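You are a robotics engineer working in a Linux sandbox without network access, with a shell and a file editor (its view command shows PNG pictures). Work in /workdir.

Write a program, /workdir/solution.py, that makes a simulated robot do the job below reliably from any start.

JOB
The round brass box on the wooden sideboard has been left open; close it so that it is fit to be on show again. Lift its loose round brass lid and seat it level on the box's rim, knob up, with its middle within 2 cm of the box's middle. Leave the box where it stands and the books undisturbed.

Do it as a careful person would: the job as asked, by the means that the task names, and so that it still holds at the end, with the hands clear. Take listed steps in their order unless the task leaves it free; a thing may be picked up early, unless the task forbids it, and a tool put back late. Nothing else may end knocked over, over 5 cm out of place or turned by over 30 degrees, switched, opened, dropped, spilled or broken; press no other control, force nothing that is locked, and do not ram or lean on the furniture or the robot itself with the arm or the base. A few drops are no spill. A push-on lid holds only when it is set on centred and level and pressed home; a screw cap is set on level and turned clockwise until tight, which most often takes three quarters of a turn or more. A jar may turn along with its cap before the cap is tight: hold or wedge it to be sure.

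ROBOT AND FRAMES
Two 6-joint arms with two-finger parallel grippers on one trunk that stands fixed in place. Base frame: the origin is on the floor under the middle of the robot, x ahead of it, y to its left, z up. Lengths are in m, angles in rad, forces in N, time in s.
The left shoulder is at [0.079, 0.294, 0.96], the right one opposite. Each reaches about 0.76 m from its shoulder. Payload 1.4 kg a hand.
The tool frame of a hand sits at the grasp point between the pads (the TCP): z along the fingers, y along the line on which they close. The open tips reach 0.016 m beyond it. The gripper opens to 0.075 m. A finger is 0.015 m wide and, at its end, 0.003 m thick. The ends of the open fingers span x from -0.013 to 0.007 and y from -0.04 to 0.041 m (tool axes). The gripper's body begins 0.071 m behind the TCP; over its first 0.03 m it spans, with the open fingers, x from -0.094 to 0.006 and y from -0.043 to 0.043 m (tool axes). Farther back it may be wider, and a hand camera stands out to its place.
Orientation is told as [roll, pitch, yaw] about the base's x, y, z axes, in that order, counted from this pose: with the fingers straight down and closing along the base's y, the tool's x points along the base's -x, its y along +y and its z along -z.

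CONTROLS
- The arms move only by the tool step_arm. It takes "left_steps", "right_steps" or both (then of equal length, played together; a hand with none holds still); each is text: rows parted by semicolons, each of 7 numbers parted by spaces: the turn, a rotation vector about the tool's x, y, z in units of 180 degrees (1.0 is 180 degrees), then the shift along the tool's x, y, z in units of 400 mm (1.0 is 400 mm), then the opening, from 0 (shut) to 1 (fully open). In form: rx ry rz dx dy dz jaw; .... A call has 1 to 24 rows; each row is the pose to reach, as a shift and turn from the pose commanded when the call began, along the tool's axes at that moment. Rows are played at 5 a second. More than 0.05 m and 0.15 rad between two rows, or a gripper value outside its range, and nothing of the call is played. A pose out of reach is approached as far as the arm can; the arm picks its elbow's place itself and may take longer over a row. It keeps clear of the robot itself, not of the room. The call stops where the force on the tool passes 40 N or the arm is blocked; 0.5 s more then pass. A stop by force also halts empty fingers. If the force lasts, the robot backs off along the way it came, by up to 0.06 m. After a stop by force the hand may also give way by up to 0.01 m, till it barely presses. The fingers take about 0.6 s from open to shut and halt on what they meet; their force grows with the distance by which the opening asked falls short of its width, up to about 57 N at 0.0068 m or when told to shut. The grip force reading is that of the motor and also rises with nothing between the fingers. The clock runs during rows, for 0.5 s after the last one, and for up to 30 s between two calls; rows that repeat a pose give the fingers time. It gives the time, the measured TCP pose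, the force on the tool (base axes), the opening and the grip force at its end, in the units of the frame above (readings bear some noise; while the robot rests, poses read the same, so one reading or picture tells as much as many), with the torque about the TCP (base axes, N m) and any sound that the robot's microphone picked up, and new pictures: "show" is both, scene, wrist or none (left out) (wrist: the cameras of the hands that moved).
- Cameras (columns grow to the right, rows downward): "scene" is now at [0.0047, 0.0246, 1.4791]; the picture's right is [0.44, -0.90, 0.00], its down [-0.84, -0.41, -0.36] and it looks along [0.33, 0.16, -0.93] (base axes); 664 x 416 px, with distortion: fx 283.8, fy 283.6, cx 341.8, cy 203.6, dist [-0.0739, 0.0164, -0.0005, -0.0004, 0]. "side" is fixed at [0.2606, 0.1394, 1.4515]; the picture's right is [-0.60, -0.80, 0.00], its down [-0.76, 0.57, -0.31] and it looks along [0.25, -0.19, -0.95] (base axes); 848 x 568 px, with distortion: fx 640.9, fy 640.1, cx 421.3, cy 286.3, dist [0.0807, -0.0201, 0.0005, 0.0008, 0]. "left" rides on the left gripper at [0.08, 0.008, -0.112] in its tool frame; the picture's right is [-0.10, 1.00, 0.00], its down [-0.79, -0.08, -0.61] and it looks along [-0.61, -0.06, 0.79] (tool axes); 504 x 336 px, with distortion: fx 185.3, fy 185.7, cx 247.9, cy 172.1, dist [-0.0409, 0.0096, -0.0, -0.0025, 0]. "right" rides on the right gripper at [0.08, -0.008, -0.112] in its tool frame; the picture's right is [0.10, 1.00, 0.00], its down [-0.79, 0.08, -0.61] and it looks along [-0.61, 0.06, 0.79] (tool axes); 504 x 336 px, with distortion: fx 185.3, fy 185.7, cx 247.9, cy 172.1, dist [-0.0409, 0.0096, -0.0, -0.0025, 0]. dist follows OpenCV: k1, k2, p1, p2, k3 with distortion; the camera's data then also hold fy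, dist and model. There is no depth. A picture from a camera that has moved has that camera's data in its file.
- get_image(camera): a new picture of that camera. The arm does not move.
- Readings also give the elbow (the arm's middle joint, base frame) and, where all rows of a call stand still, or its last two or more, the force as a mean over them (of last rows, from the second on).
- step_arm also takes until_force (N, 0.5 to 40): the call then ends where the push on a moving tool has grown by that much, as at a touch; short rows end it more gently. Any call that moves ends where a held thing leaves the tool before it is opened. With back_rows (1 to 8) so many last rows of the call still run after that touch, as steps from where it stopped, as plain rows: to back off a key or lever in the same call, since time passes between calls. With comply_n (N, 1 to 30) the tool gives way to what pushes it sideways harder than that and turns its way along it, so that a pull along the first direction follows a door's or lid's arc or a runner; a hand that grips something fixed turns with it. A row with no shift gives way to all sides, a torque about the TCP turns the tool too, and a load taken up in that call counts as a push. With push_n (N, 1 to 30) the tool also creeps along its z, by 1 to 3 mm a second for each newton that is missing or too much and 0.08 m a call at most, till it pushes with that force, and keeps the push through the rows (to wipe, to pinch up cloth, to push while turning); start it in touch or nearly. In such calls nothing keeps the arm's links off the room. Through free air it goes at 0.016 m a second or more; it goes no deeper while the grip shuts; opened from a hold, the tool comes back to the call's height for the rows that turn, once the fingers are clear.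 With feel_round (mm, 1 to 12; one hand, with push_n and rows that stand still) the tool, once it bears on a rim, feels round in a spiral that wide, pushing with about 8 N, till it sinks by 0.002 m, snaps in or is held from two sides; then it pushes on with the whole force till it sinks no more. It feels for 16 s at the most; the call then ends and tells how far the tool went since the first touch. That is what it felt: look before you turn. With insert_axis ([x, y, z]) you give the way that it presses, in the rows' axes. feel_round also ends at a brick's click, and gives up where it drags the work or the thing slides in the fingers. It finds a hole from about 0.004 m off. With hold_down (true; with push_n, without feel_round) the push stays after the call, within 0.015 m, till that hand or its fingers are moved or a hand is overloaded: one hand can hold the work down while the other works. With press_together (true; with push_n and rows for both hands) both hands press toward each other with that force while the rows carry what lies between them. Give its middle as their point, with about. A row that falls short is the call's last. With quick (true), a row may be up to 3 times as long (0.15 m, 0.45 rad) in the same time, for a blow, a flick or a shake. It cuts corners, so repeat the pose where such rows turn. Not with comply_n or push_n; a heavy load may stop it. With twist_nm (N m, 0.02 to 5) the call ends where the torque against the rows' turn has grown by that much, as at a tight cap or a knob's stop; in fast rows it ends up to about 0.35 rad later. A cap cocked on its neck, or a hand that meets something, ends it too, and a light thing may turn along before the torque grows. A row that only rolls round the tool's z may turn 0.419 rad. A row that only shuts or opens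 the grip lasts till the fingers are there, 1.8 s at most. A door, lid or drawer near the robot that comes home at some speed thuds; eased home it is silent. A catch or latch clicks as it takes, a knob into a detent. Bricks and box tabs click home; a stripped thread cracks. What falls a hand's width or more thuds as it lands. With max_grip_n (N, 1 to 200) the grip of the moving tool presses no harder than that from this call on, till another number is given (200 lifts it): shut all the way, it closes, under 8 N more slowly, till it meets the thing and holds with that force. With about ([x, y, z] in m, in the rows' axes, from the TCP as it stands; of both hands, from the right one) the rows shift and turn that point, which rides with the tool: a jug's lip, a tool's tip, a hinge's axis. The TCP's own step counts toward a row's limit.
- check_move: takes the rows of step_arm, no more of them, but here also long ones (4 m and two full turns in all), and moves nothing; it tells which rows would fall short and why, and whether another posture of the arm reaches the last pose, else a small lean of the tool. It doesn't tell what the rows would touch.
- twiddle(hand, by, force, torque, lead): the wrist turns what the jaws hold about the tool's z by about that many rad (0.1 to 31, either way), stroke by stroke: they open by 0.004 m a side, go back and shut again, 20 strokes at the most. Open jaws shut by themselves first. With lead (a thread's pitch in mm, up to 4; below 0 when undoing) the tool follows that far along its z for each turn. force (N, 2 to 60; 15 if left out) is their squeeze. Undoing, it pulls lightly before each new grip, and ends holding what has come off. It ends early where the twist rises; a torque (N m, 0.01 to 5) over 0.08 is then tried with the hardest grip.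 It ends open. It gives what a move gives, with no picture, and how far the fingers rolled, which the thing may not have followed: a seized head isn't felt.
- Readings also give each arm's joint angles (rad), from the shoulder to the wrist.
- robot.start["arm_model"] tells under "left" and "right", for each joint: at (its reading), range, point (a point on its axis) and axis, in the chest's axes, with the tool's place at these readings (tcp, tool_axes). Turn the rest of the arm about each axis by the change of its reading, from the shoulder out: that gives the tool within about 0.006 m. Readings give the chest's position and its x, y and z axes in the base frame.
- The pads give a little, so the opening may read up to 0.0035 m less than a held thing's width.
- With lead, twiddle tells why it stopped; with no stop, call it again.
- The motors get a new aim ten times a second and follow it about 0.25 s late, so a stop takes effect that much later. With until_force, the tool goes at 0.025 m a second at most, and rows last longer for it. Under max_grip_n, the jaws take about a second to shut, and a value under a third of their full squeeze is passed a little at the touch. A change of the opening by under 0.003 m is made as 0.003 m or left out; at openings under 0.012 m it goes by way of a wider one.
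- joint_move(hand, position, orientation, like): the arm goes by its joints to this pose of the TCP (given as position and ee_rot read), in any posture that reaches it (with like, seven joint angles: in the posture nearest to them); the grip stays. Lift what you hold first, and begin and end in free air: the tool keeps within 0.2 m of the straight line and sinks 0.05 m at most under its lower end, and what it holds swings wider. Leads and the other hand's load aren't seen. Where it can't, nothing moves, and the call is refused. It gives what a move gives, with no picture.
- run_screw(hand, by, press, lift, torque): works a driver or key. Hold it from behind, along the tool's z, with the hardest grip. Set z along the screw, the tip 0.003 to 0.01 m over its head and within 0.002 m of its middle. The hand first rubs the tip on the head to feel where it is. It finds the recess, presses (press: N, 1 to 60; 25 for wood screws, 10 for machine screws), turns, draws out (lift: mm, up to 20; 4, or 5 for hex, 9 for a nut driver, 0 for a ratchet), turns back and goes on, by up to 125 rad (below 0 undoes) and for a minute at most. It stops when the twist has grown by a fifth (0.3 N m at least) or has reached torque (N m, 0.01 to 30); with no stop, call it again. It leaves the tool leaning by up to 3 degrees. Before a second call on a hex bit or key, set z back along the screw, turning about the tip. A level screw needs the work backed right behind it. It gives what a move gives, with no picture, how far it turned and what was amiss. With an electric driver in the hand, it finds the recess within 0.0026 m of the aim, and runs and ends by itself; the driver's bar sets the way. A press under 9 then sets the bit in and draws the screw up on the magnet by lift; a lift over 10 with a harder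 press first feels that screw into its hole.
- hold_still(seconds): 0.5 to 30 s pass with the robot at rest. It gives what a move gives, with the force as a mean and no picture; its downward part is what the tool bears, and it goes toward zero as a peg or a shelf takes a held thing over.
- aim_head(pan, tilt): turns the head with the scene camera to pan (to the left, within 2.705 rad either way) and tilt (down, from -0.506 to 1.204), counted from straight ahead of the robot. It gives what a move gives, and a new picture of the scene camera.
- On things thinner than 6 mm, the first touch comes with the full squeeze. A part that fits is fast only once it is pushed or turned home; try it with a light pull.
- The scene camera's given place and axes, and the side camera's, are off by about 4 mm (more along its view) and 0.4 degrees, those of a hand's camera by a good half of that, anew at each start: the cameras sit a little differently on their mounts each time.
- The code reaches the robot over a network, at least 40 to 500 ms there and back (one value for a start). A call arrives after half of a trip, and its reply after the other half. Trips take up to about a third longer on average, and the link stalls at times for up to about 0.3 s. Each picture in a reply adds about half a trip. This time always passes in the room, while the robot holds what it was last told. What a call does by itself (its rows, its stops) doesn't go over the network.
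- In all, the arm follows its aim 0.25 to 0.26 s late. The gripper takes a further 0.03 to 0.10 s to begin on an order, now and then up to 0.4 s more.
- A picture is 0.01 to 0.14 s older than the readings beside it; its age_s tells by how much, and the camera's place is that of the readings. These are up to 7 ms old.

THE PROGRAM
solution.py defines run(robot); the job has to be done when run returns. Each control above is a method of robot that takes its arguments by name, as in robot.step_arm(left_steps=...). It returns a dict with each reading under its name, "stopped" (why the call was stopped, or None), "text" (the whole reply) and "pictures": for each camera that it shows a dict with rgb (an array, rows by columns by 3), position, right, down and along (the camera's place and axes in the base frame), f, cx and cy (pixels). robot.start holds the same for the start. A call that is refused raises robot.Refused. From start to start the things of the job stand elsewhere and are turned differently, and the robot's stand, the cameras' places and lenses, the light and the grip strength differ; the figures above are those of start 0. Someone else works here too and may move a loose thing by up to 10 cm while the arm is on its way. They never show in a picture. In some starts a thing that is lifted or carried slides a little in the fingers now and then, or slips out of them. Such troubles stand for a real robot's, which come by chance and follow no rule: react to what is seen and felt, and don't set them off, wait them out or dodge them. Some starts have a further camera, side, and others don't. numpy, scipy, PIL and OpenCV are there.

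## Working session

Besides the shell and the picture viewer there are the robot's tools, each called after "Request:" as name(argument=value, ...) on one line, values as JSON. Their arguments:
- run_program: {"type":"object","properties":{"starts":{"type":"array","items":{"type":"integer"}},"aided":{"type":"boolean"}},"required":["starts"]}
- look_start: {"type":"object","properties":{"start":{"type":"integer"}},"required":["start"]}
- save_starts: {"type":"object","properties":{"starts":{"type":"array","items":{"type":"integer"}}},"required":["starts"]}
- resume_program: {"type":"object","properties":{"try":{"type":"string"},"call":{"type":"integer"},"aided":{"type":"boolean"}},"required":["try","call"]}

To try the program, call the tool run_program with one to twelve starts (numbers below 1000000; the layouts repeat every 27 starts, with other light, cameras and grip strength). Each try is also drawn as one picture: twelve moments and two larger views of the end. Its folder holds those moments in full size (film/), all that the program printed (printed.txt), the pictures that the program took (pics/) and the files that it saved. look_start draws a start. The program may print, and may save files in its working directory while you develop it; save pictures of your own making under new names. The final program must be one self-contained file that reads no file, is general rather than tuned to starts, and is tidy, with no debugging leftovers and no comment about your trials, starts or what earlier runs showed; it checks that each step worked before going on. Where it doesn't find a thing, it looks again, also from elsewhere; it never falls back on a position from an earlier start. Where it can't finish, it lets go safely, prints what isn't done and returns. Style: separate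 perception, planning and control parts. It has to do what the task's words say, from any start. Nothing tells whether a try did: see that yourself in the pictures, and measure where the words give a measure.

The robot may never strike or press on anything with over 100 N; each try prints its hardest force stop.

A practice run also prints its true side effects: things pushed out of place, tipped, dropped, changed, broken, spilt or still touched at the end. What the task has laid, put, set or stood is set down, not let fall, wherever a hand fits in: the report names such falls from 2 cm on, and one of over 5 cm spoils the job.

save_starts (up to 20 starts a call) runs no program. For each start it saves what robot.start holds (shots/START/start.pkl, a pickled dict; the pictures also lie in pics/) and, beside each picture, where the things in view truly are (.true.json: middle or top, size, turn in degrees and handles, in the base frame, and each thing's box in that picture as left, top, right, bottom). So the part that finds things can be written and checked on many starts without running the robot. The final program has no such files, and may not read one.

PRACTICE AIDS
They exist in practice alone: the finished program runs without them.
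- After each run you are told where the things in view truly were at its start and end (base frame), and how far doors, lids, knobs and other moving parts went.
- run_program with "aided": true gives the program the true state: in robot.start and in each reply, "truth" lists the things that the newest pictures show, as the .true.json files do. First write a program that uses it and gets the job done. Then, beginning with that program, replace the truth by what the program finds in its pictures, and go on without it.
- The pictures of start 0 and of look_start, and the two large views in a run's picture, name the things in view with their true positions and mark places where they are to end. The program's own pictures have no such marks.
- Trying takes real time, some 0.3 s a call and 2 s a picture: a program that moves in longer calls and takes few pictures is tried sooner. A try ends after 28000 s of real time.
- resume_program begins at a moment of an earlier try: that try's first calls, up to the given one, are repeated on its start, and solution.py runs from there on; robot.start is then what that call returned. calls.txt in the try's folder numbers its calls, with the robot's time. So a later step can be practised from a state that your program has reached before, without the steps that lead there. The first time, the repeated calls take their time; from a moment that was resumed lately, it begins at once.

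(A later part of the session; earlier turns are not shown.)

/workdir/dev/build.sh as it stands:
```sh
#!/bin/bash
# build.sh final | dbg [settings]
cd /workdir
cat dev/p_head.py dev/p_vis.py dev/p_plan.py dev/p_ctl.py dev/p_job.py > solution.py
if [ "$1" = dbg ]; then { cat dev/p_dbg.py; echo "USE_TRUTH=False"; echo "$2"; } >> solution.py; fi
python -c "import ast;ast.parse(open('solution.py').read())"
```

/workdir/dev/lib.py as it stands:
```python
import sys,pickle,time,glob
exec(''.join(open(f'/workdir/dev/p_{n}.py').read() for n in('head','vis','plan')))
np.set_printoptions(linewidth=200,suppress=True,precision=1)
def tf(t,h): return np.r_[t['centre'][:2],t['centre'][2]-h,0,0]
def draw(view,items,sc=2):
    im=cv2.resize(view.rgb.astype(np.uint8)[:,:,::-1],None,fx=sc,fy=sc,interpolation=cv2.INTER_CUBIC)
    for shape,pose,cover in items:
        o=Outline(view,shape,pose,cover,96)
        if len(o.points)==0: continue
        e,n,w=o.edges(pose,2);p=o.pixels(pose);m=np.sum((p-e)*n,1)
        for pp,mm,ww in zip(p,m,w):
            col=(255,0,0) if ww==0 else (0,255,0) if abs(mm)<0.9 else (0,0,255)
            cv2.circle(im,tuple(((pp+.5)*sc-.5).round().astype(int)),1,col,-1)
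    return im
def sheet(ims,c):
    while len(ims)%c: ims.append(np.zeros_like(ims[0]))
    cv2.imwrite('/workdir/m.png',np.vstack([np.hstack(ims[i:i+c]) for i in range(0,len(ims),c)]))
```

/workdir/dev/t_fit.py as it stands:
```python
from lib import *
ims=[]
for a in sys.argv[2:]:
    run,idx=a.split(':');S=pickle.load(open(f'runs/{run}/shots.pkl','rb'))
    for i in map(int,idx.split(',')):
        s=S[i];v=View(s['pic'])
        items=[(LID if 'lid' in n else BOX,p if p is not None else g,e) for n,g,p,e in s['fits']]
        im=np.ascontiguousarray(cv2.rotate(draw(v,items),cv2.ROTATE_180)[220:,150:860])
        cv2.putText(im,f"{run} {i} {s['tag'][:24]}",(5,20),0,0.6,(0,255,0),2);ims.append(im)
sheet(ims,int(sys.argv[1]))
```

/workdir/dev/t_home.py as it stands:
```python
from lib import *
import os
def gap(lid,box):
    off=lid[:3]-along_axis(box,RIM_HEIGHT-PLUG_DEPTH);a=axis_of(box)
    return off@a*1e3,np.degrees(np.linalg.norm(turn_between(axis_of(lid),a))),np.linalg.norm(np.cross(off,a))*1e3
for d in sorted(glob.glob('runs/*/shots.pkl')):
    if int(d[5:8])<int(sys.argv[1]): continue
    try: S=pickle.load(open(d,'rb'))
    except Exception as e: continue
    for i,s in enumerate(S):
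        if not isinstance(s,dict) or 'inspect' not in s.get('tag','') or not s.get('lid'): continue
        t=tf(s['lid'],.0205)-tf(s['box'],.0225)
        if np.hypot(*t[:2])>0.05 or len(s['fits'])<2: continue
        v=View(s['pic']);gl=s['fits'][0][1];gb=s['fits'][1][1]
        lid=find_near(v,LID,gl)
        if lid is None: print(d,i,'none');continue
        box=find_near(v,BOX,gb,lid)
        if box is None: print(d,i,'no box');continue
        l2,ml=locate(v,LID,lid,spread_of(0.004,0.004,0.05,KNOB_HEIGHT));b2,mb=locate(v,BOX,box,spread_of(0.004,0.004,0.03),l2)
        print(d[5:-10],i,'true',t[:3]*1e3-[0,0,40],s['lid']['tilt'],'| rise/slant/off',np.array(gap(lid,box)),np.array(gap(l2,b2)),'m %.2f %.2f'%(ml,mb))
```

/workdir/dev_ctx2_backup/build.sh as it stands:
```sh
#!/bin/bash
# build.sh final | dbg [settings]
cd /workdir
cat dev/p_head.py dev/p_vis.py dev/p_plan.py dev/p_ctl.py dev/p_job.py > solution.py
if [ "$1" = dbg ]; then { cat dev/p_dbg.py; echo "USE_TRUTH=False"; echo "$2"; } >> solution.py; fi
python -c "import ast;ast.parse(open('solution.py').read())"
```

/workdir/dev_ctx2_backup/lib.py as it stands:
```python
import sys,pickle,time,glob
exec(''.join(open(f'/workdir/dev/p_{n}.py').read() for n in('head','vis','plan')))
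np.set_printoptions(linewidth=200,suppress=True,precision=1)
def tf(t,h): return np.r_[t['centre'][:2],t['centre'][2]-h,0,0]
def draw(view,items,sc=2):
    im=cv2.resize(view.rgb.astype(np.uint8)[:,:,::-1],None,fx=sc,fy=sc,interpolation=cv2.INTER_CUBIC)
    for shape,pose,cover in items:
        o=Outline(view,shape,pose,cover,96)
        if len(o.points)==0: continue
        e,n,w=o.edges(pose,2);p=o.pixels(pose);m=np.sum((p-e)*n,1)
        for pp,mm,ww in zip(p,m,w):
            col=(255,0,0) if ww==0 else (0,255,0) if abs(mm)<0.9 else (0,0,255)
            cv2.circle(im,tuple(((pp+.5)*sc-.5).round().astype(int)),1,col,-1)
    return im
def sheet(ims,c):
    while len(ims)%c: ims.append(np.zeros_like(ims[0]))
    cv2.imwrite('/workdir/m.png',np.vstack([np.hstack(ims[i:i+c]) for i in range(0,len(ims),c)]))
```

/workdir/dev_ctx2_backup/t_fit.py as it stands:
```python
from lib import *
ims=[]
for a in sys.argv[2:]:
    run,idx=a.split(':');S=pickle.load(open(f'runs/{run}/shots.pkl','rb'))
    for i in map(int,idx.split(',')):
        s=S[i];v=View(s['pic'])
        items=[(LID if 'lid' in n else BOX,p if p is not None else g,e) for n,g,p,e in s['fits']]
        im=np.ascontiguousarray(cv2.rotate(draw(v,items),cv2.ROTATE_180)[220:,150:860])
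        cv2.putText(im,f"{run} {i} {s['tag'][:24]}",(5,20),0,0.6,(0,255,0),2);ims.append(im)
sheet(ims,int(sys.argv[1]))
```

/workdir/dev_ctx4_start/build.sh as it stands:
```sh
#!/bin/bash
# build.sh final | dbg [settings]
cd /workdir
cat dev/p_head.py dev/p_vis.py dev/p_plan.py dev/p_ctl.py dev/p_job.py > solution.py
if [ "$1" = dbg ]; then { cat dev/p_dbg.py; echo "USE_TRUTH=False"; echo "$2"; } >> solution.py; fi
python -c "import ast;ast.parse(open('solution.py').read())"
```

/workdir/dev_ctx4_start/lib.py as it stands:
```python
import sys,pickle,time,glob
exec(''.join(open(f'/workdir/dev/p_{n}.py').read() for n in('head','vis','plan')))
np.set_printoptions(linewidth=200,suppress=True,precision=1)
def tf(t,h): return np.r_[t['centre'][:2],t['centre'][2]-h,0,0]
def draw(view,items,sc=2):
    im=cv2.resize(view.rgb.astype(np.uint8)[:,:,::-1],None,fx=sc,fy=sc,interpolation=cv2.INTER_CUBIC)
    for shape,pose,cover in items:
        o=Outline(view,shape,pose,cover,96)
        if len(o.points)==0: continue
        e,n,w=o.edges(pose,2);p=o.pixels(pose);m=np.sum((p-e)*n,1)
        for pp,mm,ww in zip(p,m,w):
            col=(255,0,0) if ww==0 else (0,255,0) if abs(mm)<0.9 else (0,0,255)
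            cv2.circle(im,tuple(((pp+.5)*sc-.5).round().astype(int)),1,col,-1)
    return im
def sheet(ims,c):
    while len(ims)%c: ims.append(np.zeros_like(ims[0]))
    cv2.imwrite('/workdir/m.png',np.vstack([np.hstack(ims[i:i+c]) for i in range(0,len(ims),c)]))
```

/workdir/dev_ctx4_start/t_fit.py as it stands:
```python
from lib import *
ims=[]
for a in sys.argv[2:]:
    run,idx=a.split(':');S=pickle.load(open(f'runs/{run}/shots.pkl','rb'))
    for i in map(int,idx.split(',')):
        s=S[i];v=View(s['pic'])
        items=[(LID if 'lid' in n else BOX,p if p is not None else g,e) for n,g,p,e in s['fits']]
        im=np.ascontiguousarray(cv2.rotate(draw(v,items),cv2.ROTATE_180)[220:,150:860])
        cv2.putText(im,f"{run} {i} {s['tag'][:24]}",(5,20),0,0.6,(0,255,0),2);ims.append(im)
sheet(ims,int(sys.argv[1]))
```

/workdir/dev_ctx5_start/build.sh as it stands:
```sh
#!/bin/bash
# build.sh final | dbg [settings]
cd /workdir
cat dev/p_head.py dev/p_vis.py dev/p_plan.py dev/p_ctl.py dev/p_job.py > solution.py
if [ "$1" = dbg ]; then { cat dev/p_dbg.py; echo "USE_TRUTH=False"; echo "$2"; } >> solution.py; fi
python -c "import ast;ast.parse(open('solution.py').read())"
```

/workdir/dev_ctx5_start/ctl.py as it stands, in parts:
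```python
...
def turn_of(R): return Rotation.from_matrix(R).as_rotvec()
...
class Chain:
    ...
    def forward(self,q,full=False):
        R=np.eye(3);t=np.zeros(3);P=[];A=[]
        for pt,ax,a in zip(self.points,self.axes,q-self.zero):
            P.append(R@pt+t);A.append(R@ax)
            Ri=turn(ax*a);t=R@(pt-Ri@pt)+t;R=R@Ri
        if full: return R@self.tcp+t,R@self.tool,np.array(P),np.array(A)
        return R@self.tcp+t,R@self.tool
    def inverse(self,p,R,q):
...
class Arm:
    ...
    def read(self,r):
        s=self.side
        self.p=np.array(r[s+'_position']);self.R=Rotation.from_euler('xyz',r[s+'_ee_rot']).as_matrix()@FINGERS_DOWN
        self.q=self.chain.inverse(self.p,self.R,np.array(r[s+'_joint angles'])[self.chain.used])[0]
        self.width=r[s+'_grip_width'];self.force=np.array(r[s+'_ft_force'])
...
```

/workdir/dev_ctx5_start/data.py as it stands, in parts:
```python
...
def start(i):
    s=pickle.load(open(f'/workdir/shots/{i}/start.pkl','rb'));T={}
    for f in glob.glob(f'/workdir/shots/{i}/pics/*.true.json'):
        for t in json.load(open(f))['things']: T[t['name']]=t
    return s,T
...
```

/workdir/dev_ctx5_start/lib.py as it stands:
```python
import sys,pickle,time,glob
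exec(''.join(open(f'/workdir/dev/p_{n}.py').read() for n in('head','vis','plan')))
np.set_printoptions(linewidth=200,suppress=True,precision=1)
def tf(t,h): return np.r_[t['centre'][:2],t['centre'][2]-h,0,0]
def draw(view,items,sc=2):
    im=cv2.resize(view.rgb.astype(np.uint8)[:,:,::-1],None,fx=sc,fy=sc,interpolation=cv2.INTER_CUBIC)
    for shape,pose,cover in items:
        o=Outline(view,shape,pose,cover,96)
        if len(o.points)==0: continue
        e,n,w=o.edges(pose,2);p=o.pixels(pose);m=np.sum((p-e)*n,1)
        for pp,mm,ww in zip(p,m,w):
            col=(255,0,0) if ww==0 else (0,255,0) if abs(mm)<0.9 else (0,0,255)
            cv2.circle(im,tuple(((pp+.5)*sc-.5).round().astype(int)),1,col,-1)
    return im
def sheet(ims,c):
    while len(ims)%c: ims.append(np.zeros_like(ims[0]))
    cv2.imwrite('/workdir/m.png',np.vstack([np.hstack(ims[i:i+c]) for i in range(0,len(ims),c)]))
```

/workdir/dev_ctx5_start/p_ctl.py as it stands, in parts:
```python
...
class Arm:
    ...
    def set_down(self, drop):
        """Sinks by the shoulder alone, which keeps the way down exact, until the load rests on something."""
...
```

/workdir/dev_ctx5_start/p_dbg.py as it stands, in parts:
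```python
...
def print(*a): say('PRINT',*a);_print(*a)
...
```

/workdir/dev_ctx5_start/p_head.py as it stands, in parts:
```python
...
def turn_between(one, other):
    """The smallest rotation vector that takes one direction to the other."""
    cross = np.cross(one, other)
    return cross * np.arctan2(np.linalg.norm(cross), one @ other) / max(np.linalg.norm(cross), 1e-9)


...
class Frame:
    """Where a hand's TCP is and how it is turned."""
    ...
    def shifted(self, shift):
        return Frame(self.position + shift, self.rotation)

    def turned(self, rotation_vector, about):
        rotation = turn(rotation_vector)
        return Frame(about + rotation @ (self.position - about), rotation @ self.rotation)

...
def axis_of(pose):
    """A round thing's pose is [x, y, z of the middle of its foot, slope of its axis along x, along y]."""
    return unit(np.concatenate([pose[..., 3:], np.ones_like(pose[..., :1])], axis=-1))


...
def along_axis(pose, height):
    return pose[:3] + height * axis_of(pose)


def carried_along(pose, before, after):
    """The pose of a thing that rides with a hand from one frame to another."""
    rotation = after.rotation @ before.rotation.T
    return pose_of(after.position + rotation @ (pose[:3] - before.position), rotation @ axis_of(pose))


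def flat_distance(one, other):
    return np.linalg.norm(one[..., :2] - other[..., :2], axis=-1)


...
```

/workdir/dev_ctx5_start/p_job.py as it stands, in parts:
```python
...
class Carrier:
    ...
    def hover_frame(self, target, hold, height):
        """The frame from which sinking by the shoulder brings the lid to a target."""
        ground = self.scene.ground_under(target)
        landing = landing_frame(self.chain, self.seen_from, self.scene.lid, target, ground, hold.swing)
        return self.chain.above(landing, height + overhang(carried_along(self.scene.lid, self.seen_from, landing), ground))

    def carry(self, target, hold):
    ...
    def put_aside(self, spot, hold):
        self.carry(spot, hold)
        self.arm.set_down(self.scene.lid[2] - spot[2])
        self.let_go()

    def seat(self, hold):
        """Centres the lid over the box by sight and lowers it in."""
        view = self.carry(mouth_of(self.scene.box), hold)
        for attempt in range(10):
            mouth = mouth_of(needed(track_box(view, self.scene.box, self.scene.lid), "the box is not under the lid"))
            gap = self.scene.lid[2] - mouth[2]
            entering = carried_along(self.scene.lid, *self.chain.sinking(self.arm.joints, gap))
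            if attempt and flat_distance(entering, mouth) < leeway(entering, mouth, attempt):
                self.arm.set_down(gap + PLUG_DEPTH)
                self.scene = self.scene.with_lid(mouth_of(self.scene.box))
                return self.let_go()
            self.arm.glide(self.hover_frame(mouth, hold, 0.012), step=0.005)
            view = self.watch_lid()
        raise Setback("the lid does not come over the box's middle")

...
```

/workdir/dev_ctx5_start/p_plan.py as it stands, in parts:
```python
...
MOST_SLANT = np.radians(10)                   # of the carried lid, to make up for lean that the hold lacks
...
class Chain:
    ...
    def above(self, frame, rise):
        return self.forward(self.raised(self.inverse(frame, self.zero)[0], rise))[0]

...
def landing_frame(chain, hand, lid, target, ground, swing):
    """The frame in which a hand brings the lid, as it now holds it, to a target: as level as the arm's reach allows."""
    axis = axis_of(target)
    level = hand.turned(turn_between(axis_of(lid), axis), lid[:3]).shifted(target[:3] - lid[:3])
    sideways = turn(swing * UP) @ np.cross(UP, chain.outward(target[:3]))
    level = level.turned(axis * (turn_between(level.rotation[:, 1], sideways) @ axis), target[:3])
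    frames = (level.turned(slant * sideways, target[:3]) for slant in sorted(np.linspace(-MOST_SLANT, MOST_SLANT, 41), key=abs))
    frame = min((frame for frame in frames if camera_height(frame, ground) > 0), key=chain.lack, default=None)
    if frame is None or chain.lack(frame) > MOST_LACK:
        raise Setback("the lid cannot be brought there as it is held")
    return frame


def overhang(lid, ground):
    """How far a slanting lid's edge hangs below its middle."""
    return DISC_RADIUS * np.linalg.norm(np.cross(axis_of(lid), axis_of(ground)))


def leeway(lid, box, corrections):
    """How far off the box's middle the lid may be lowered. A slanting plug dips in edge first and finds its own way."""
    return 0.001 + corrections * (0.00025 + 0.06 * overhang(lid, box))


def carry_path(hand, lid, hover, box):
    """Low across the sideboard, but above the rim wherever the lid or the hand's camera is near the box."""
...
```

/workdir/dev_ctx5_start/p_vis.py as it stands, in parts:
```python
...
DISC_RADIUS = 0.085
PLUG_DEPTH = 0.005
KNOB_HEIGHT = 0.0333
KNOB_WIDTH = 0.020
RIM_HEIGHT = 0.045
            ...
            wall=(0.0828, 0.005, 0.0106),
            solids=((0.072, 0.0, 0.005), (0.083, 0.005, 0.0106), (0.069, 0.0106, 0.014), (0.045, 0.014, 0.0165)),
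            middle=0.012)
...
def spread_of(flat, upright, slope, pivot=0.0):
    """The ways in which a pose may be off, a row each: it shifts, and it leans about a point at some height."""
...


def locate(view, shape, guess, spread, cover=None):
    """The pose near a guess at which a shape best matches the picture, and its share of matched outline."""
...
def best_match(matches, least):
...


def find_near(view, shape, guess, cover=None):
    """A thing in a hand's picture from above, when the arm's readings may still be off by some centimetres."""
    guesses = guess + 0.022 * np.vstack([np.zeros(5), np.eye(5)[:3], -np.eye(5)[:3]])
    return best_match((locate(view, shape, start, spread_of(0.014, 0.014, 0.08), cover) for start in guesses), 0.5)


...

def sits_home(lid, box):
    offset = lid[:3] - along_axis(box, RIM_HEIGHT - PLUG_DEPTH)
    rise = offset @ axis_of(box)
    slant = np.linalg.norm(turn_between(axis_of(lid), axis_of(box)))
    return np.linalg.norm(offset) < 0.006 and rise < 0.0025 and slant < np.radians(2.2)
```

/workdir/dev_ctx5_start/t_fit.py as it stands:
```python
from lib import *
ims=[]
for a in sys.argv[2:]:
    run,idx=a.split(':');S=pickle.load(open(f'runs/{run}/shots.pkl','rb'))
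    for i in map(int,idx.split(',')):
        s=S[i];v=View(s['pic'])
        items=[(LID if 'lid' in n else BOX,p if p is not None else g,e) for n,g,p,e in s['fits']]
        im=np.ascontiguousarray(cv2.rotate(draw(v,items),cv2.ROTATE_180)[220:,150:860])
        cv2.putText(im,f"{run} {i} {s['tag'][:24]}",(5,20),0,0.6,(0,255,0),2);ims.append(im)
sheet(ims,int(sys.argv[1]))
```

View /workdir/m.png

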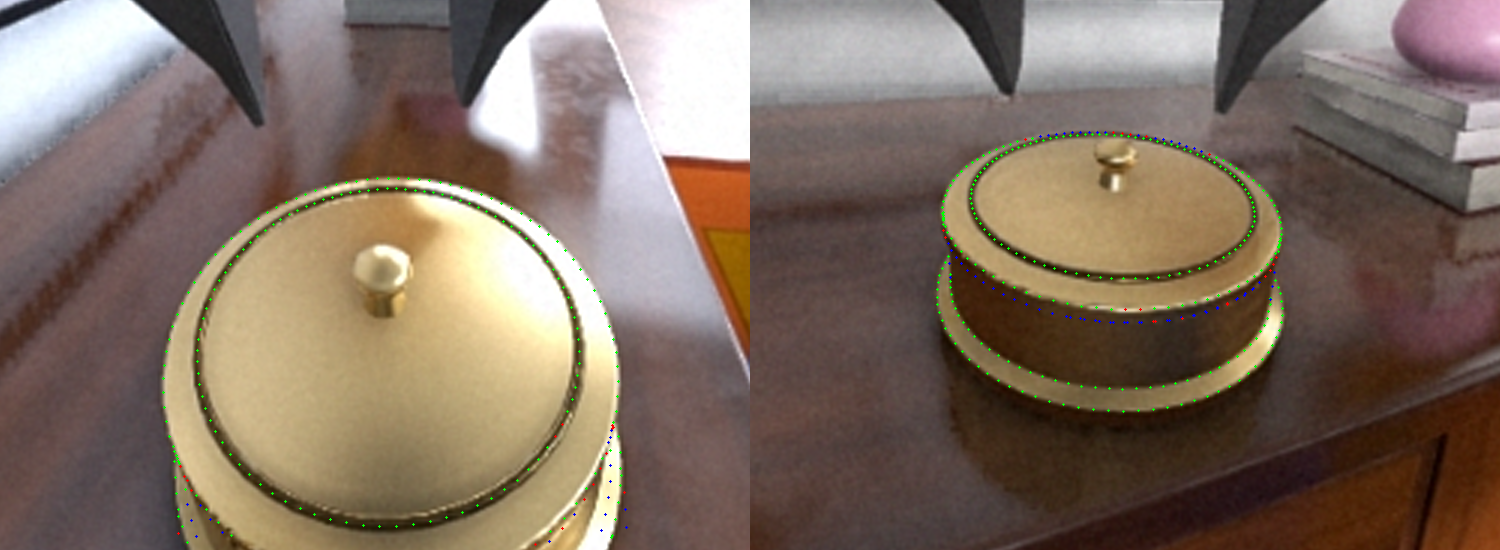

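```bash
cd /workdir; python - <<'E'
import re
def sub(f,a,b):
    s=open(f).read();assert s.count(a)==1,(f,a,s.count(a));open(f,'w').write(s.replace(a,b))
V,P,J='dev/p_vis.py','dev/p_plan.py','dev/p_job.py'
sub(V,"PLUG_DEPTH = 0.005\n","PLUG_RADIUS = 0.072\nPLUG_DEPTH = 0.005\n")
sub(V,"solids=((0.072, 0.0, 0.005), (0.083, 0.005, 0.0106), (0.069, 0.0106, 0.014), (0.045, 0.014, 0.0165)),",
 "solids=((PLUG_RADIUS, 0.0, PLUG_DEPTH), (0.083, PLUG_DEPTH, 0.0106),\n                    (0.069, 0.0106, 0.014), (0.045, 0.014, 0.0165)),")
sub(V,'''    return best_match((locate(view, shape, start, spread_of(0.014, 0.014, 0.08), cover) for start in guesses), 0.5)
''','''    pose = best_match((locate(view, shape, start, spread_of(0.014, 0.014, 0.08), cover) for start in guesses), 0.5)
    return None if pose is None else locate(view, shape, pose, spread_of(0.004, 0.004, 0.04), cover)[0]
''')
sub(V,'''def sits_home(lid, box):
    offset = lid[:3] - along_axis(box, RIM_HEIGHT - PLUG_DEPTH)
    rise = offset @ axis_of(box)
    slant = np.linalg.norm(turn_between(axis_of(lid), axis_of(box)))
    return np.linalg.norm(offset) < 0.006 and rise < 0.0025 and slant < np.radians(2.2)
''','''def overhang(lid, ground):
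    """How far the low side of a slanting lid's plug hangs below its middle."""
    return PLUG_RADIUS * np.linalg.norm(np.cross(axis_of(lid), axis_of(ground)))


def sits_home(lid, box):
    """Whether the plug is in the box all round. One that rides on the rim is up by its depth on that side."""
    offset = lid[:3] - along_axis(box, RIM_HEIGHT - PLUG_DEPTH)
    rise, slant = offset @ axis_of(box), overhang(lid, box)
    return np.linalg.norm(offset) < 0.007 and slant < PLUG_DEPTH / 3 and rise + slant < 0.4 * PLUG_DEPTH
''')
sub(P,'''def overhang(lid, ground):
    """How far a slanting lid's edge hangs below its middle."""
    return DISC_RADIUS * np.linalg.norm(np.cross(axis_of(lid), axis_of(ground)))


def leeway(lid, box, corrections):
    """How far off the box's middle the lid may be lowered. A slanting plug dips in edge first and finds its own way."""
    return 0.001 + corrections * (0.00025 + 0.06 * overhang(lid, box))
''','''def height_above(lid, target):
    """How far the lid has to sink until its lowest point is level with a target."""
    return (lid[:3] - target[:3]) @ axis_of(target) - overhang(lid, target)


def off_centre(lid, target):
    return np.linalg.norm(np.cross(lid[:3] - target[:3], axis_of(target)))
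''')
sub(P,'''    """The frame in which a hand brings the lid, as it now holds it, to a target: as level as the arm's reach allows."""''',
'''    """The frame in which the lid, as it is held, first touches down on a target: as level as the reach allows."""''')
sub(P,'''    frames = (level.turned(slant * sideways, target[:3]) for slant in sorted(np.linspace(-MOST_SLANT, MOST_SLANT, 41), key=abs))
''','''    frames = (level.turned(slant * sideways, target[:3]).shifted(PLUG_RADIUS * abs(np.sin(slant)) * axis)
              for slant in sorted(np.linspace(-MOST_SLANT, MOST_SLANT, 41), key=abs))
''')
sub(J,'''        landing = landing_frame(self.chain, self.seen_from, self.scene.lid, target, ground, hold.swing)
        return self.chain.above(landing, height + overhang(carried_along(self.scene.lid, self.seen_from, landing), ground))
''','''        landing = landing_frame(self.chain, self.seen_from, self.scene.lid, target, ground, hold.swing)
        return self.chain.above(landing, height)
''')
sub(J,"self.arm.set_down(self.scene.lid[2] - spot[2])","self.arm.set_down(height_above(self.scene.lid, spot))")
sub(J,'''            gap = self.scene.lid[2] - mouth[2]
''','''            gap = height_above(self.scene.lid, mouth)
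''')
sub(J,"if attempt and flat_distance(entering, mouth) < leeway(entering, mouth, attempt):","if attempt and off_centre(entering, mouth) < 0.001 + 0.0003 * attempt:")
E
dev/build.sh dbg "MOST_ROUNDS=5"; python dev/t_home.py 13
```

```text
013_start0 7 true [-3.  0.  0.] 0 | rise/slant/off [-1.6  0.4  2.2] [-1.3  0.3  2.2] m 0.74 0.95
013_start21 14 true [-1.  0.  0.] 0 | rise/slant/off [-1.5  0.3  0.5] [-1.4  0.2  0.5] m 0.77 0.90
014_start5 27 true [ 2. -2.  0.] 0 | rise/slant/off [-1.4  0.7  4.3] [-1.9  0.4  4.4] m 0.68 0.65
014_start9 15 true [0. 0. 0.] 0 | rise/slant/off [-1.6  0.3  2.4] [-1.6  0.3  2.4] m 0.68 0.86
021_start11 16 true [1. 1. 0.] 0 | rise/slant/off [-1.1  0.2  2.2] [-1.1  0.2  2.2] m 0.79 0.86
021_start19 21 true [2. 1. 0.] 0 | rise/slant/off [-0.6  0.1  3.2] [-0.8  0.1  3.2] m 0.70 0.81
021_start25 20 true [ 0. -1.  0.] 0 | rise/slant/off [-0.5  0.4  1.1] [-0.5  0.4  1.1] m 0.82 0.95
021_start6 17 true [-3. -1.  0.] 0 | rise/slant/off [-1.   0.2  1.8] [-1.   0.2  1.8] m 0.84 0.90
022_start33 16 true [2. 2. 3.] 2 | rise/slant/off [2.  2.  4.4] [1.7 1.8 4.6] m 0.80 0.61
022_start46 15 true [ 0. -1.  0.] 0 | rise/slant/off [-1.8  0.1  2.2] [-1.8  0.1  2.2] m 0.67 0.81
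022_start52 18 true [ 0. -1.  0.] 0 | rise/slant/off [-0.5  0.6  0.8] [-0.5  0.6  0.8] m 0.75 0.95
022_start79 8 true [3. 1. 0.] 0 | rise/slant/off [-0.3  0.6  3.4] [-0.3  0.7  3.4] m 0.69 0.79
```

Request:
resume_program(try="022_start33", call=62, aided=true)

```text
start 33: the program ran to its end; ended at 173 s after 22 calls; force stops 0; side effects: none; picture: runs/023_start33/film.png
truly, at the start (base frame, m): brass lid middle [0.649, 0.155, 0.58], turned -137.0 degrees; round brass box middle [0.711, -0.078, 0.582], turned 131.0 degrees; Paper book middle [0.315, 0.385, 0.626], turned -48.0 degrees; Quiet Rooms book middle [0.351, 0.378, 0.601], turned -39.0 degrees; Ferns book middle [0.312, 0.409, 0.651], turned -43.0 degrees; Stone book middle [0.365, 0.378, 0.574], turned -45.0 degrees; far top sideboard drawer middle [0.437, 0.284, 0.426], slid to 0.0 (shut 0.0, open 0.3)
truly, at the end (base frame, m): brass lid middle [0.713, -0.076, 0.623], turned -154.0 degrees; round brass box middle [0.711, -0.078, 0.582], turned 131.0 degrees; Ferns book middle [0.312, 0.409, 0.651], turned -43.0 degrees; Paper book middle [0.315, 0.385, 0.626], turned -48.0 degrees; Quiet Rooms book middle [0.351, 0.378, 0.601], turned -39.0 degrees; Stone book middle [0.365, 0.378, 0.574], turned -45.0 degrees
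truly, parts that move: far top sideboard drawer slides from 0 (shut) to 300 (open) mm: 0 at the start, 0 to 0 on the way, 0 at the end; near top sideboard drawer slides from 0 (shut) to 300 (open) mm: 0 at the start, 0 to 0 on the way, 0 at the end; near middle sideboard drawer slides from 0 (shut) to 300 (open) mm: 0 at the start, 0 to 0 on the way, 0 at the end; far middle sideboard drawer slides from 0 (shut) to 300 (open) mm: 0 at the start, 0 to 0 on the way, 0 at the end
Setback: the lid or the box is not to be seen.
Setback: the lid or the box is not to be seen.
Setback: the lid or the box is not to be seen.
Setback: the lid or the box is not to be seen.
Setback: the lid or the box is not to be seen.
Not done: the lid is not seated on the box.
```

```bash
cd /workdir; dev/build.sh dbg "MOST_ROUNDS=4
_init=Job.__init__
def init(s,r):
    _init(s,r);s.box=np.array([.7102,-.0698,.5601,0,0])
Job.__init__=init"
```

```text
(no output)
```

Request:
resume_program(try="022_start33", call=62, aided=true)

```text
start 33: the program ran to its end; ended at 196 s after 49 calls; force stops 0; side effects: none; picture: runs/024_start33/film.png
truly, at the start (base frame, m): brass lid middle [0.649, 0.155, 0.58], turned -137.0 degrees; round brass box middle [0.711, -0.078, 0.582], turned 131.0 degrees; Paper book middle [0.315, 0.385, 0.626], turned -48.0 degrees; Quiet Rooms book middle [0.351, 0.378, 0.601], turned -39.0 degrees; Ferns book middle [0.312, 0.409, 0.651], turned -43.0 degrees; Stone book middle [0.365, 0.378, 0.574], turned -45.0 degrees; far top sideboard drawer middle [0.437, 0.284, 0.426], slid to 0.0 (shut 0.0, open 0.3)
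truly, at the end (base frame, m): brass lid middle [0.717, -0.076, 0.62], turned -154.0 degrees; round brass box middle [0.714, -0.077, 0.582], turned 131.0 degrees; Ferns book middle [0.312, 0.409, 0.651], turned -43.0 degrees; Paper book middle [0.315, 0.385, 0.626], turned -48.0 degrees; Quiet Rooms book middle [0.351, 0.378, 0.601], turned -39.0 degrees; Stone book middle [0.365, 0.378, 0.574], turned -45.0 degrees
truly, parts that move: far top sideboard drawer slides from 0 (shut) to 300 (open) mm: 0 at the start, 0 to 0 on the way, 0 at the end; near top sideboard drawer slides from 0 (shut) to 300 (open) mm: 0 at the start, 0 to 0 on the way, 0 at the end; near middle sideboard drawer slides from 0 (shut) to 300 (open) mm: 0 at the start, 0 to 0 on the way, 0 at the end
Setback: the fingers missed the knob.
Setback: the fingers missed the knob.
The box is closed.
```

```bash
cd /workdir; python dev/lg.py 024_start33 m
```

```text
SURVEY lid [709.9 -67.3 605 ] [-0.2 -1.3] box [710.2 -69.8 560.1] true lid [713 -76 602.5] 2
PLAN right take 58/0/0 leave 58/0/1 lid [709.9 -67.3 605 ] box [710.2 -69.8 560.1]
    r t119 n26 [0.2 1.8 -0.5] dq [518 889 -792 -759 -7 -5] eq [2 2 -3 1 -7 -7] el 1.29 w 0.075
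    r t120 n3 [-0.2 -0.9 -0.8] dq [-2 -2 3 -1 7 7] eq [-1 2 -2 1 0 -2] el 1.29 w 0.075
#0 inspect L37.9/1.29 T[2 2 3] t2 | lid m0.81 s[1.8 0.6] dg[1.1 -15.9 -18.4] e[-1.9 -7.1 -15.9] | box m0.54 s[1.5 0.2] dg[-8 -16.3 -2.1] e[-8.8 -8.1 -1.5] REL [7.8 2.8 -11.4] slant [0.3 0.4]
PLAN right take 62/0/1 leave 62/0/0 lid [711.1 -83.1 586.6] box [702.2 -86.1 558 ]
    r t126 n8 [-2.7 -1.1 -3.5] dq [-17 250 -132 -505 0 1] eq [-1 1 3 8 5 4] el 1.16 w 0.0529
#1 aim_at_knob/take L59.4/1.16 T[2 2 3] t2 | lid m0.70 s[1.4 -0.2] dg[4.6 5.4 -0 ]
    r t128 n6 [0.2 1.1 -0.4] dq [3 172 -165 -31 -13 5] eq [2 2 -4 3 3 1] el 0.99 w 0.0529
#2 aim_at_knob/take L60.8/0.99 T[2 2 3] t2 | lid m0.72 s[1.7 -0.3] dg[1.1 3.9 0.8]
    r t131 n5 [2.4 1.5 3 ] dq [2 263 -475 215 -5 2] eq [2 8 -28 17 1 5] el 0.49 w 0.0529
#3 aim_at_knob/take L60.8/0.49 T[2 2 3] t2 | lid m0.67 s[3.4 0.3] dg[-6 -1 -11.1]
    r t132 n1 [1.6 -0.8 1.4] dq [-1 0 0 69 0 0] eq [-1 -7 25 -38 0 -2] el 0.52 w 0.0529
    r t134 n1 [1.4 1 1 ] dq [1 0 0 6 0 0] eq [1 7 -16 5 -2 0] el 0.50 w 0.0529
    r t134 n1 [1.3 -0.6 0.8] dq [-1 0 0 7 0 0] eq [-1 9 -21 10 0 0] el 0.48 w 0.0529
PRINT Setback: the fingers missed the knob.
    r t142 n9 [-3.5 -0.5 -4.3] dq [0 -473 616 -142 -2 0] eq [-1 0 17 -12 0 0] el 1.16 w 0.0529
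    r t143 n1 [2.1 0.9 1.4] dq [0 -39 21 20 -2 -1] eq [1 3 -5 -8 -3 -3] el 1.17 w 0.0529
SURVEY lid [710.2 -68.4 604 ] [1.2 -0.4] box [710.2 -69.8 560.1] true lid [715 -77 599.5] 0
PLAN right take 60/0/0 leave 60/0/0 lid [710.2 -68.4 604 ] box [710.2 -69.8 560.1]
    r t154 n26 [0.9 2.3 1.4] dq [515 882 -784 -766 -3 -9] eq [2 -4 5 -9 -9 -3] el 1.30 w 0.0529
    r t156 n3 [-0.8 -0.7 0.3] dq [-2 4 -5 9 9 3] eq [-1 -2 0 5 0 2] el 1.29 w 0.0529
#4 inspect L37.8/1.29 T[3 1 0] t0 | lid m0.79 s[3.2 1.9] dg[2 -15.7 -20.1] e[-2.8 -7.1 -15.6] | box m0.51 s[3.1 1.5] dg[-8.1 -17.9 -4.8] e[-9.9 -9.7 -4.2] REL [8 2.6 -11.3] slant [0.1 0.4]
PLAN right take 66/0/1 leave 66/0/0 lid [712.2 -84.1 583.9] box [702.1 -87.7 555.3]
    r t162 n10 [-0.7 -0.1 -0.3] dq [-15 273 -118 -585 9 -13] eq [1 -2 3 2 5 -1] el 1.18 w 0.0529
#5 aim_at_knob/take L62.2/1.18 T[3 1 0] t0 | lid m0.75 s[2.7 0.9] dg[5.2 5.5 0.1]
    r t164 n6 [-0.9 -0.6 0 ] dq [0 180 -177 -19 -14 12] eq [0 -4 4 7 3 -2] el 1.01 w 0.0529
#6 aim_at_knob/take L62.8/1.01 T[3 1 0] t0 | lid m0.65 s[3.2 1 ] dg[1 2.1 0.4]
    r t167 n5 [2.7 1.2 2.1] dq [2 267 -487 221 -4 3] eq [1 16 -37 14 -3 2] el 0.48 w 0.0529
#7 aim_at_knob/take L63.1/0.48 T[3 1 0] t0 | lid m0.49 s[4.2 1.5] dg[-8.9 -0 -14.2]
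    r t168 n1 [6.1 0.4 6.2] dq [2 0 0 79 0 0] eq [2 10 -20 -25 4 0] el 0.46 w 0.0529
    r t169 n1 [5.2 -0 7.7] dq [0 0 0 37 0 0] eq [0 -7 0 -17 0 0] el 0.46 w 0.0529
    r t170 n1 [5.5 -0.5 7.1] dq [0 0 0 37 0 0] eq [0 -7 10 -36 2 0] el 0.47 w 0.0529
PRINT Setback: the fingers missed the knob.
    r t177 n9 [-10.5 1.2 -12.2] dq [0 -502 679 -179 0 0] eq [2 -1 38 -8 -1 0] el 1.16 w 0.0522
    r t178 n1 [-0.3 -1.9 0.9] dq [-1 -62 34 28 1 0] eq [-3 -3 -1 9 0 0] el 1.20 w 0.0522
SURVEY lid [711.3 -67.2 604.6] [1.4 -0.4] box [710.2 -69.8 560.1] true lid [717 -76 599.5] 0
PLAN right take 60/0/2 leave 60/0/0 lid [711.3 -67.2 604.6] box [710.2 -69.8 560.1]
    r t190 n26 [0.9 -0 1.8] dq [515 883 -787 -761 -12 -7] eq [0 -4 2 -4 -2 -3] el 1.30 w 0.0522
    r t191 n3 [-0.1 -0.1 0.9] dq [0 4 -2 4 2 3] eq [0 -2 -2 5 0 3] el 1.29 w 0.0522
#8 inspect L37.9/1.29 T[3 1 0] t0 | lid m0.80 s[3.1 1.9] dg[2 -13.1 -20.7] e[-3.7 -4.4 -15.7] | box m0.72 s[2.5 1.7] dg[-2.9 -13 -14.5] e[-6.7 -5.8 -13.9] REL [4.2 1.2 -1.7] slant [0.7 0.2]
    r t194 n1 [0.1 -0.5 -0 ] dq [1 0 0 0 0 1] eq [-1 0 0 0 0 -1] el 1.29 w 0.0522
PRINT The box is closed.
```

```bash
cd /workdir; python dev/t_fit.py 2 024_start33:2,3,6,7; ls runs/024_start33/film runs/024_start33/pics; python - <<'E'
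import pickle
s=pickle.load(open('shots/6/start.pkl','rb'));m=s['arm_model']['right']
for k in m: print(k,m[k])
E
```

```text
runs/024_start33/film:
00_106s.png
01_110s.png
02_118s.png
03_126s.png
04_134s.png
05_142s.png
06_154s.png
07_164s.png
08_173s.png
09_181s.png
10_191s.png
11_196s.png

runs/024_start33/pics:
082_scene.json
082_scene.png
087_right.json
087_right.png
090_right.json
090_right.png
092_right.json
092_right.png
094_right.json
094_right.png
106_scene.json
106_scene.png
111_right.json
111_right.png
113_right.json
113_right.png
116_right.json
116_right.png
118_right.json
118_right.png
129_scene.json
129_scene.png
134_right.json
134_right.png
at [0.50126, 0.61697, 0.0, 1.46363, 1.07111, 1.56399, 0.4969]
range [[-2.58309, 3.01942], [-1.53589, 2.05949], [0.0, 0.0], [0.03491, 3.05433], [-1.53589, 1.53589], [0.03491, 3.10669], [-2.05949, 2.05949]]
point [[0.06, -0.3, -0.0409], [0.0775, -0.2904, 0.0], [0.0775, -0.2904, 0.0], [0.2115, -0.217, 0.2153], [0.4247, -0.1001, 0.1481], [0.4587, -0.0815, 0.0737], [0.4236, -0.1005, 0.0388]]
axis [[0.0, 0.0, 1.0], [-0.4805, 0.877, 0.0], [0.0, 0.0, 0.0], [-0.4805, 0.877, 0.0], [-0.4805, 0.877, 0.0], [-0.8769, -0.4805, 0.0101], [-0.0121, 0.0011, -0.9999]]
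slides [False, False, False, False, False, False, False]
tcp [0.378, -0.1005, -0.0916]
tool_axes [[-0.9999, -0.0043, 0.0121], [-0.0043, 1.0, 0.0012], [-0.0121, 0.0011, -0.9999]]
```

View /workdir/m.png

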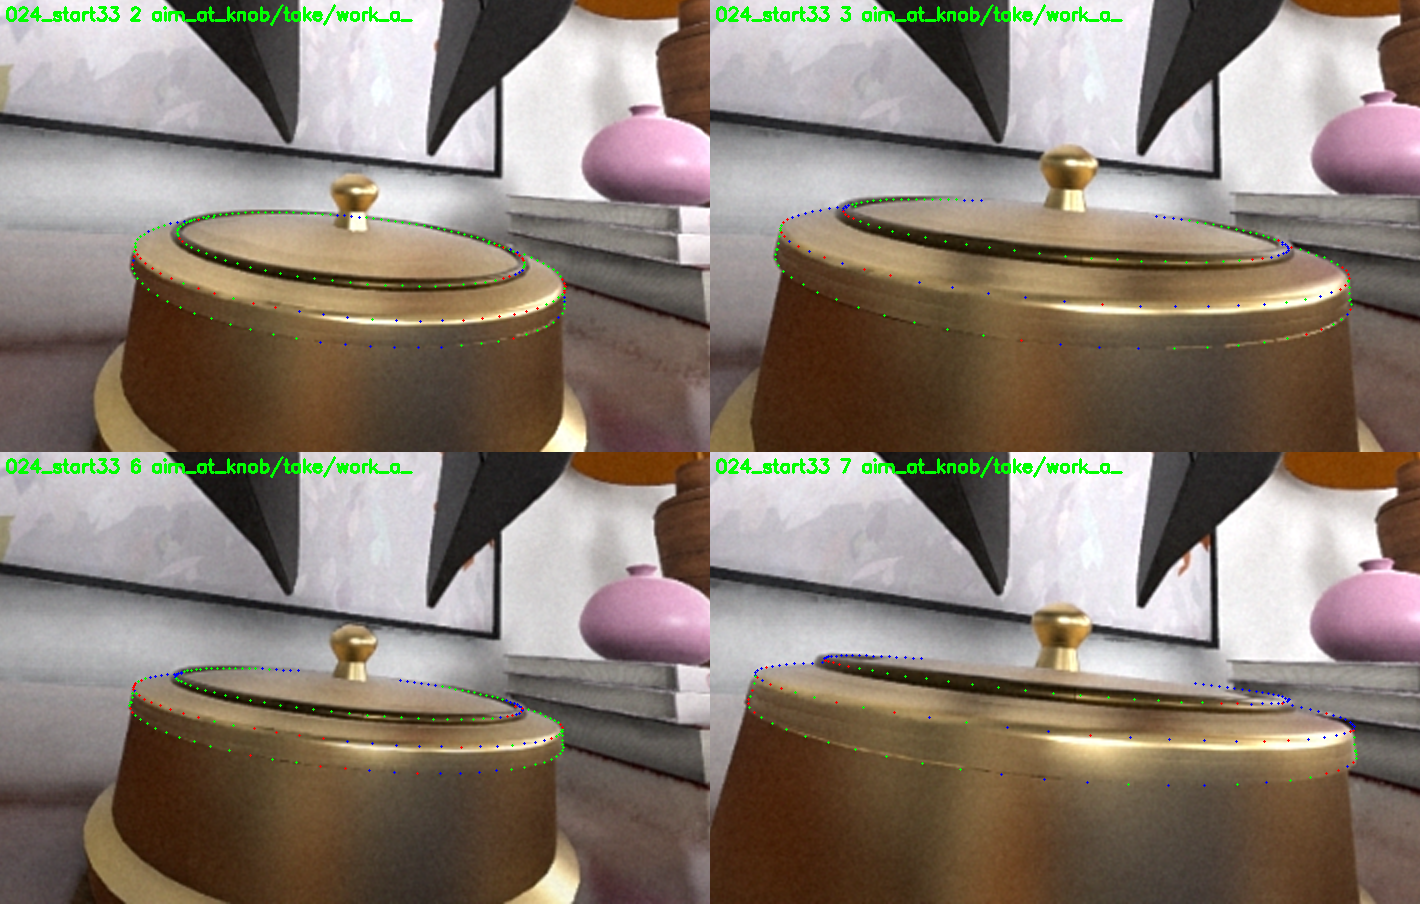

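```bash
cd /workdir; cat > dev/t_mis.py <<'E'
from lib import *
for run in sys.argv[1:]:
    st=int(run.split('start')[1]);start=pickle.load(open(f'shots/{st if st<40 else st%27}/start.pkl','rb'))
    ch={s:Chain(start,s) for s in('left','right')}
    for i,s in enumerate(pickle.load(open(f'runs/{run}/shots.pkl','rb'))):
        if s['joints'][2]>0.9: continue
        c=ch[s['side']];f=c.forward(s['joints'])[0];h=Frame(*s['hand'])
        q=c.lowest[2];c.lowest[2]=0.25;j=c.inverse(h,s['joints'])[0];c.lowest[2]=q
        e=[(n[-3:],(p[:3]-tf(s['lid'] if 'lid' in n else s['box'],.0205 if 'lid' in n else .0225)[:3])*1e3) for n,g,p,x in s['fits'] if p is not None][-1:]
        print(run,i,s['side'][0],'el %.3f ik %.3f'%(s['joints'][2],j[2]),'read-FK',(h.position-f.position)*1e3,np.degrees(turn_of(h.rotation@f.rotation.T)),*e[0] if e else '')
E
python dev/t_mis.py 022_start33 024_start33 021_start6 021_start25 021_start19 021_start11
```

```text
022_start33 0 l el 0.703 ik 0.707 read-FK [-0.5  0.5 -0.5] [0.1 0.1 0.1] box [ 0.1  0.4 -2.5]
022_start33 4 l el 0.752 ik 0.754 read-FK [0.3 0.3 0.7] [-0. -0.  0.] lid [ 3.9  1.5 -2.9]
022_start33 5 l el 0.841 ik 0.842 read-FK [ 0.3 -0.3  0.9] [-0.  -0.1 -0. ] lid [ 5.   1.  -1.5]
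022_start33 11 r el 0.848 ik 0.850 read-FK [ 0.3 -0.2  0.5] [-0. -0. -0.] lid [ 1.2  0.6 -9.9]
022_start33 13 r el 0.466 ik 0.474 read-FK [ 0.  -0.4  0.3] [ 0. -0.  0.] box [ -3.4  -2.4 -24.2]
022_start33 14 r el 0.550 ik 0.551 read-FK [0.  0.4 0.2] [ 0.  -0.1  0.1] box [  6.5   5.1 -14.8]
022_start33 15 r el 0.527 ik 0.532 read-FK [ 0.1 -0.3  0.4] [-0.  -0.  -0.1] box [  6.6   5.  -14.3]
024_start33 3 r el 0.492 ik 0.491 read-FK [0.5 0.3 1. ] [ 0.  -0.1  0. ] lid [ -2.2   1.2 -26.2]
024_start33 7 r el 0.483 ik 0.483 read-FK [-0.  0. -0.] [-0.  0. -0.] lid [ -5.5   0.6 -29.3]
021_start6 0 l el 0.572 ik 0.577 read-FK [ 0.2  0.6 -0.2] [ 0. -0.  0.] box [-2.5 -3.2 -3.7]
021_start6 4 l el 0.737 ik 0.735 read-FK [ 0.2 -0.2  0.1] [-0.1 -0.   0. ] lid [ 4.  -0.9 -4.8]
021_start6 5 l el 0.817 ik 0.820 read-FK [ 0.  -0.3  0.7] [-0. -0.  0.] lid [ 4.2 -0.6 -4.1]
021_start6 11 r el 0.810 ik 0.807 read-FK [0.1 0.7 0.7] [-0.  -0.  -0.1] lid [  2.3   1.6 -15.3]
021_start6 13 r el 0.572 ik 0.572 read-FK [ 0.1 -0.1  0.2] [-0.   0.   0.1] box [  6.    0.8 -18.7]
021_start6 14 r el 0.552 ik 0.548 read-FK [-0.1  0.7 -0.1] [ 0.  -0.   0.1] box [  7.4   5.4 -19.5]
021_start6 15 r el 0.529 ik 0.524 read-FK [ 0.2 -0.4 -0.3] [ 0.   0.  -0.1] box [  7.9   6.5 -19.8]
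021_start6 16 r el 0.431 ik 0.430 read-FK [0.6 0.2 1. ] [ 0.1 -0.1 -0. ] box [  0.6   4.  -30.3]
021_start25 17 r el 0.567 ik 0.561 read-FK [-0.2  0.1 -1. ] [-0.1  0.1  0. ] box [11.4 11.  21.1]
021_start25 18 r el 0.552 ik 0.549 read-FK [ 0.3 -0.2  0.2] [-0. -0.  0.] box [11.2 11.7 20.7]
021_start25 19 r el 0.552 ik 0.547 read-FK [ 0.6 -0.3  0.5] [-0.  -0.1 -0.1] box [10.2 13.9 20.9]
021_start19 4 l el 0.698 ik 0.696 read-FK [-0.3  0.2 -0.6] [0.  0.1 0.1] lid [ 4.9 -3.8 16.8]
021_start19 5 l el 0.846 ik 0.846 read-FK [ 0.   0.4 -0.1] [-0.   0.   0.1] lid [ 4.3 -2.9 19.4]
021_start19 19 r el 0.639 ik 0.635 read-FK [ 0.1 -0.1  0.2] [-0.1  0.  -0.1] box [ 5.7 -1.4 -0. ]
021_start19 20 r el 0.620 ik 0.617 read-FK [0.1 0.4 0.2] [ 0.1 -0.   0. ] box [ 5.6 -1.5  0.3]
021_start11 13 r el 0.649 ik 0.648 read-FK [ 0.  -0.5 -0.7] [-0.  0.  0.] box [5.2 7.9 9. ]
021_start11 14 r el 0.677 ik 0.678 read-FK [-0.2  0.3  0.2] [-0.  0. -0.] box [ 3.4 11.1  9.3]
021_start11 15 r el 0.677 ik 0.680 read-FK [ 0.  -0.3  0.4] [-0.  -0.   0.1] box [ 3.8 11.4 10.4]
```

```bash
cd /workdir; cat > dev/t_knob.py <<'E'
from lib import *
for run in sys.argv[1:]:
    for i,s in enumerate(pickle.load(open(f'runs/{run}/shots.pkl','rb'))):
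        h=Frame(*s['hand'])
        if 'inspect' in s['tag']: continue
        for n,g,p,x in s['fits']:
            if 'lid' in n and p is not None:
                k=h.rotation.T@(along_axis(p,KNOB_HEIGHT)-h.position)*1e3
                if np.linalg.norm(k)<25: print(run,i,s['side'][0],s['tag'][:14],'el %.2f'%s['joints'][2],'knob in tool',k,'w',s['width'],'lean to lid %.0f'%np.degrees(np.arccos(-h.rotation[:,2]@axis_of(p))))
E
python dev/t_knob.py 024_start33 022_start33 021_start25 021_start19
```

```text
024_start33 3 r aim_at_knob/ta el 0.49 knob in tool [14.1 -0.9  9.9] w 0.0529 lean to lid 64
024_start33 7 r aim_at_knob/ta el 0.48 knob in tool [16.3  1.7  7.6] w 0.0529 lean to lid 68
022_start33 4 l aim_at_knob/ta el 0.75 knob in tool [-5.5  1.   5.5] w 0.0529 lean to lid 38
022_start33 5 l watch_lid/carr el 0.84 knob in tool [-0.8  0.3  3.8] w 0.02 lean to lid 39
022_start33 6 l watch_lid/carr el 1.50 knob in tool [-1.   0.3  4.2] w 0.02 lean to lid 39
022_start33 11 r aim_at_knob/ta el 0.85 knob in tool [-5.1  1.6  9.1] w 0.0529 lean to lid 58
022_start33 12 r watch_lid/carr el 0.95 knob in tool [-3.5  0.9  8.2] w 0.02 lean to lid 58
022_start33 13 r watch_lid/carr el 0.47 knob in tool [-4.7  0.1  8.7] w 0.02 lean to lid 58
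022_start33 14 r watch_lid/seat el 0.55 knob in tool [-3.9  0.5  8.2] w 0.02 lean to lid 58
022_start33 15 r watch_lid/seat el 0.53 knob in tool [-4.1  0.4  8.9] w 0.02 lean to lid 58
021_start25 8 l aim_at_knob/ta el 0.99 knob in tool [-1.7 -2.8  3.8] w 0.053 lean to lid 30
021_start25 9 l watch_lid/carr el 1.04 knob in tool [-2.6  0.4  3.4] w 0.0201 lean to lid 29
021_start25 10 l watch_lid/carr el 1.45 knob in tool [-1.8 -0.2  5.2] w 0.0201 lean to lid 30
021_start25 15 r aim_at_knob/ta el 0.97 knob in tool [-1.4  2.1  8.3] w 0.053 lean to lid 58
021_start25 16 r watch_lid/carr el 1.06 knob in tool [-2.7 -1.1  7.3] w 0.0202 lean to lid 58
021_start25 17 r watch_lid/carr el 0.57 knob in tool [-6.5 -1.5  6.6] w 0.0202 lean to lid 56
021_start25 18 r watch_lid/seat el 0.55 knob in tool [-2.8 -1.8  7.7] w 0.0202 lean to lid 58
021_start25 19 r watch_lid/seat el 0.55 knob in tool [-2.8 -1.9  7.5] w 0.0202 lean to lid 58
021_start19 4 l aim_at_knob/ta el 0.70 knob in tool [-5.8  3.1 10.6] w 0.053 lean to lid 58
021_start19 5 l watch_lid/carr el 0.85 knob in tool [ 0.1 -1.7  7.9] w 0.02 lean to lid 60
021_start19 6 l watch_lid/carr el 1.76 knob in tool [ 0.1 -1.5  7.7] w 0.02 lean to lid 60
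021_start19 11 r aim_at_knob/ta el 1.17 knob in tool [0.7 0.7 4.7] w 0.053 lean to lid 38
021_start19 12 r watch_lid/carr el 1.22 knob in tool [ 0.1 -1.   4.8] w 0.0198 lean to lid 38
021_start19 17 r aim_at_knob/ta el 1.21 knob in tool [-0.3 -0.7  4.8] w 0.0521 lean to lid 38
021_start19 18 r watch_lid/carr el 1.25 knob in tool [-0.2 -1.5  5. ] w 0.0198 lean to lid 38
021_start19 19 r watch_lid/carr el 0.64 knob in tool [ 0.  -1.6  5.3] w 0.0198 lean to lid 38
021_start19 20 r watch_lid/seat el 0.62 knob in tool [-0.2 -1.6  5. ] w 0.0198 lean to lid 38
```

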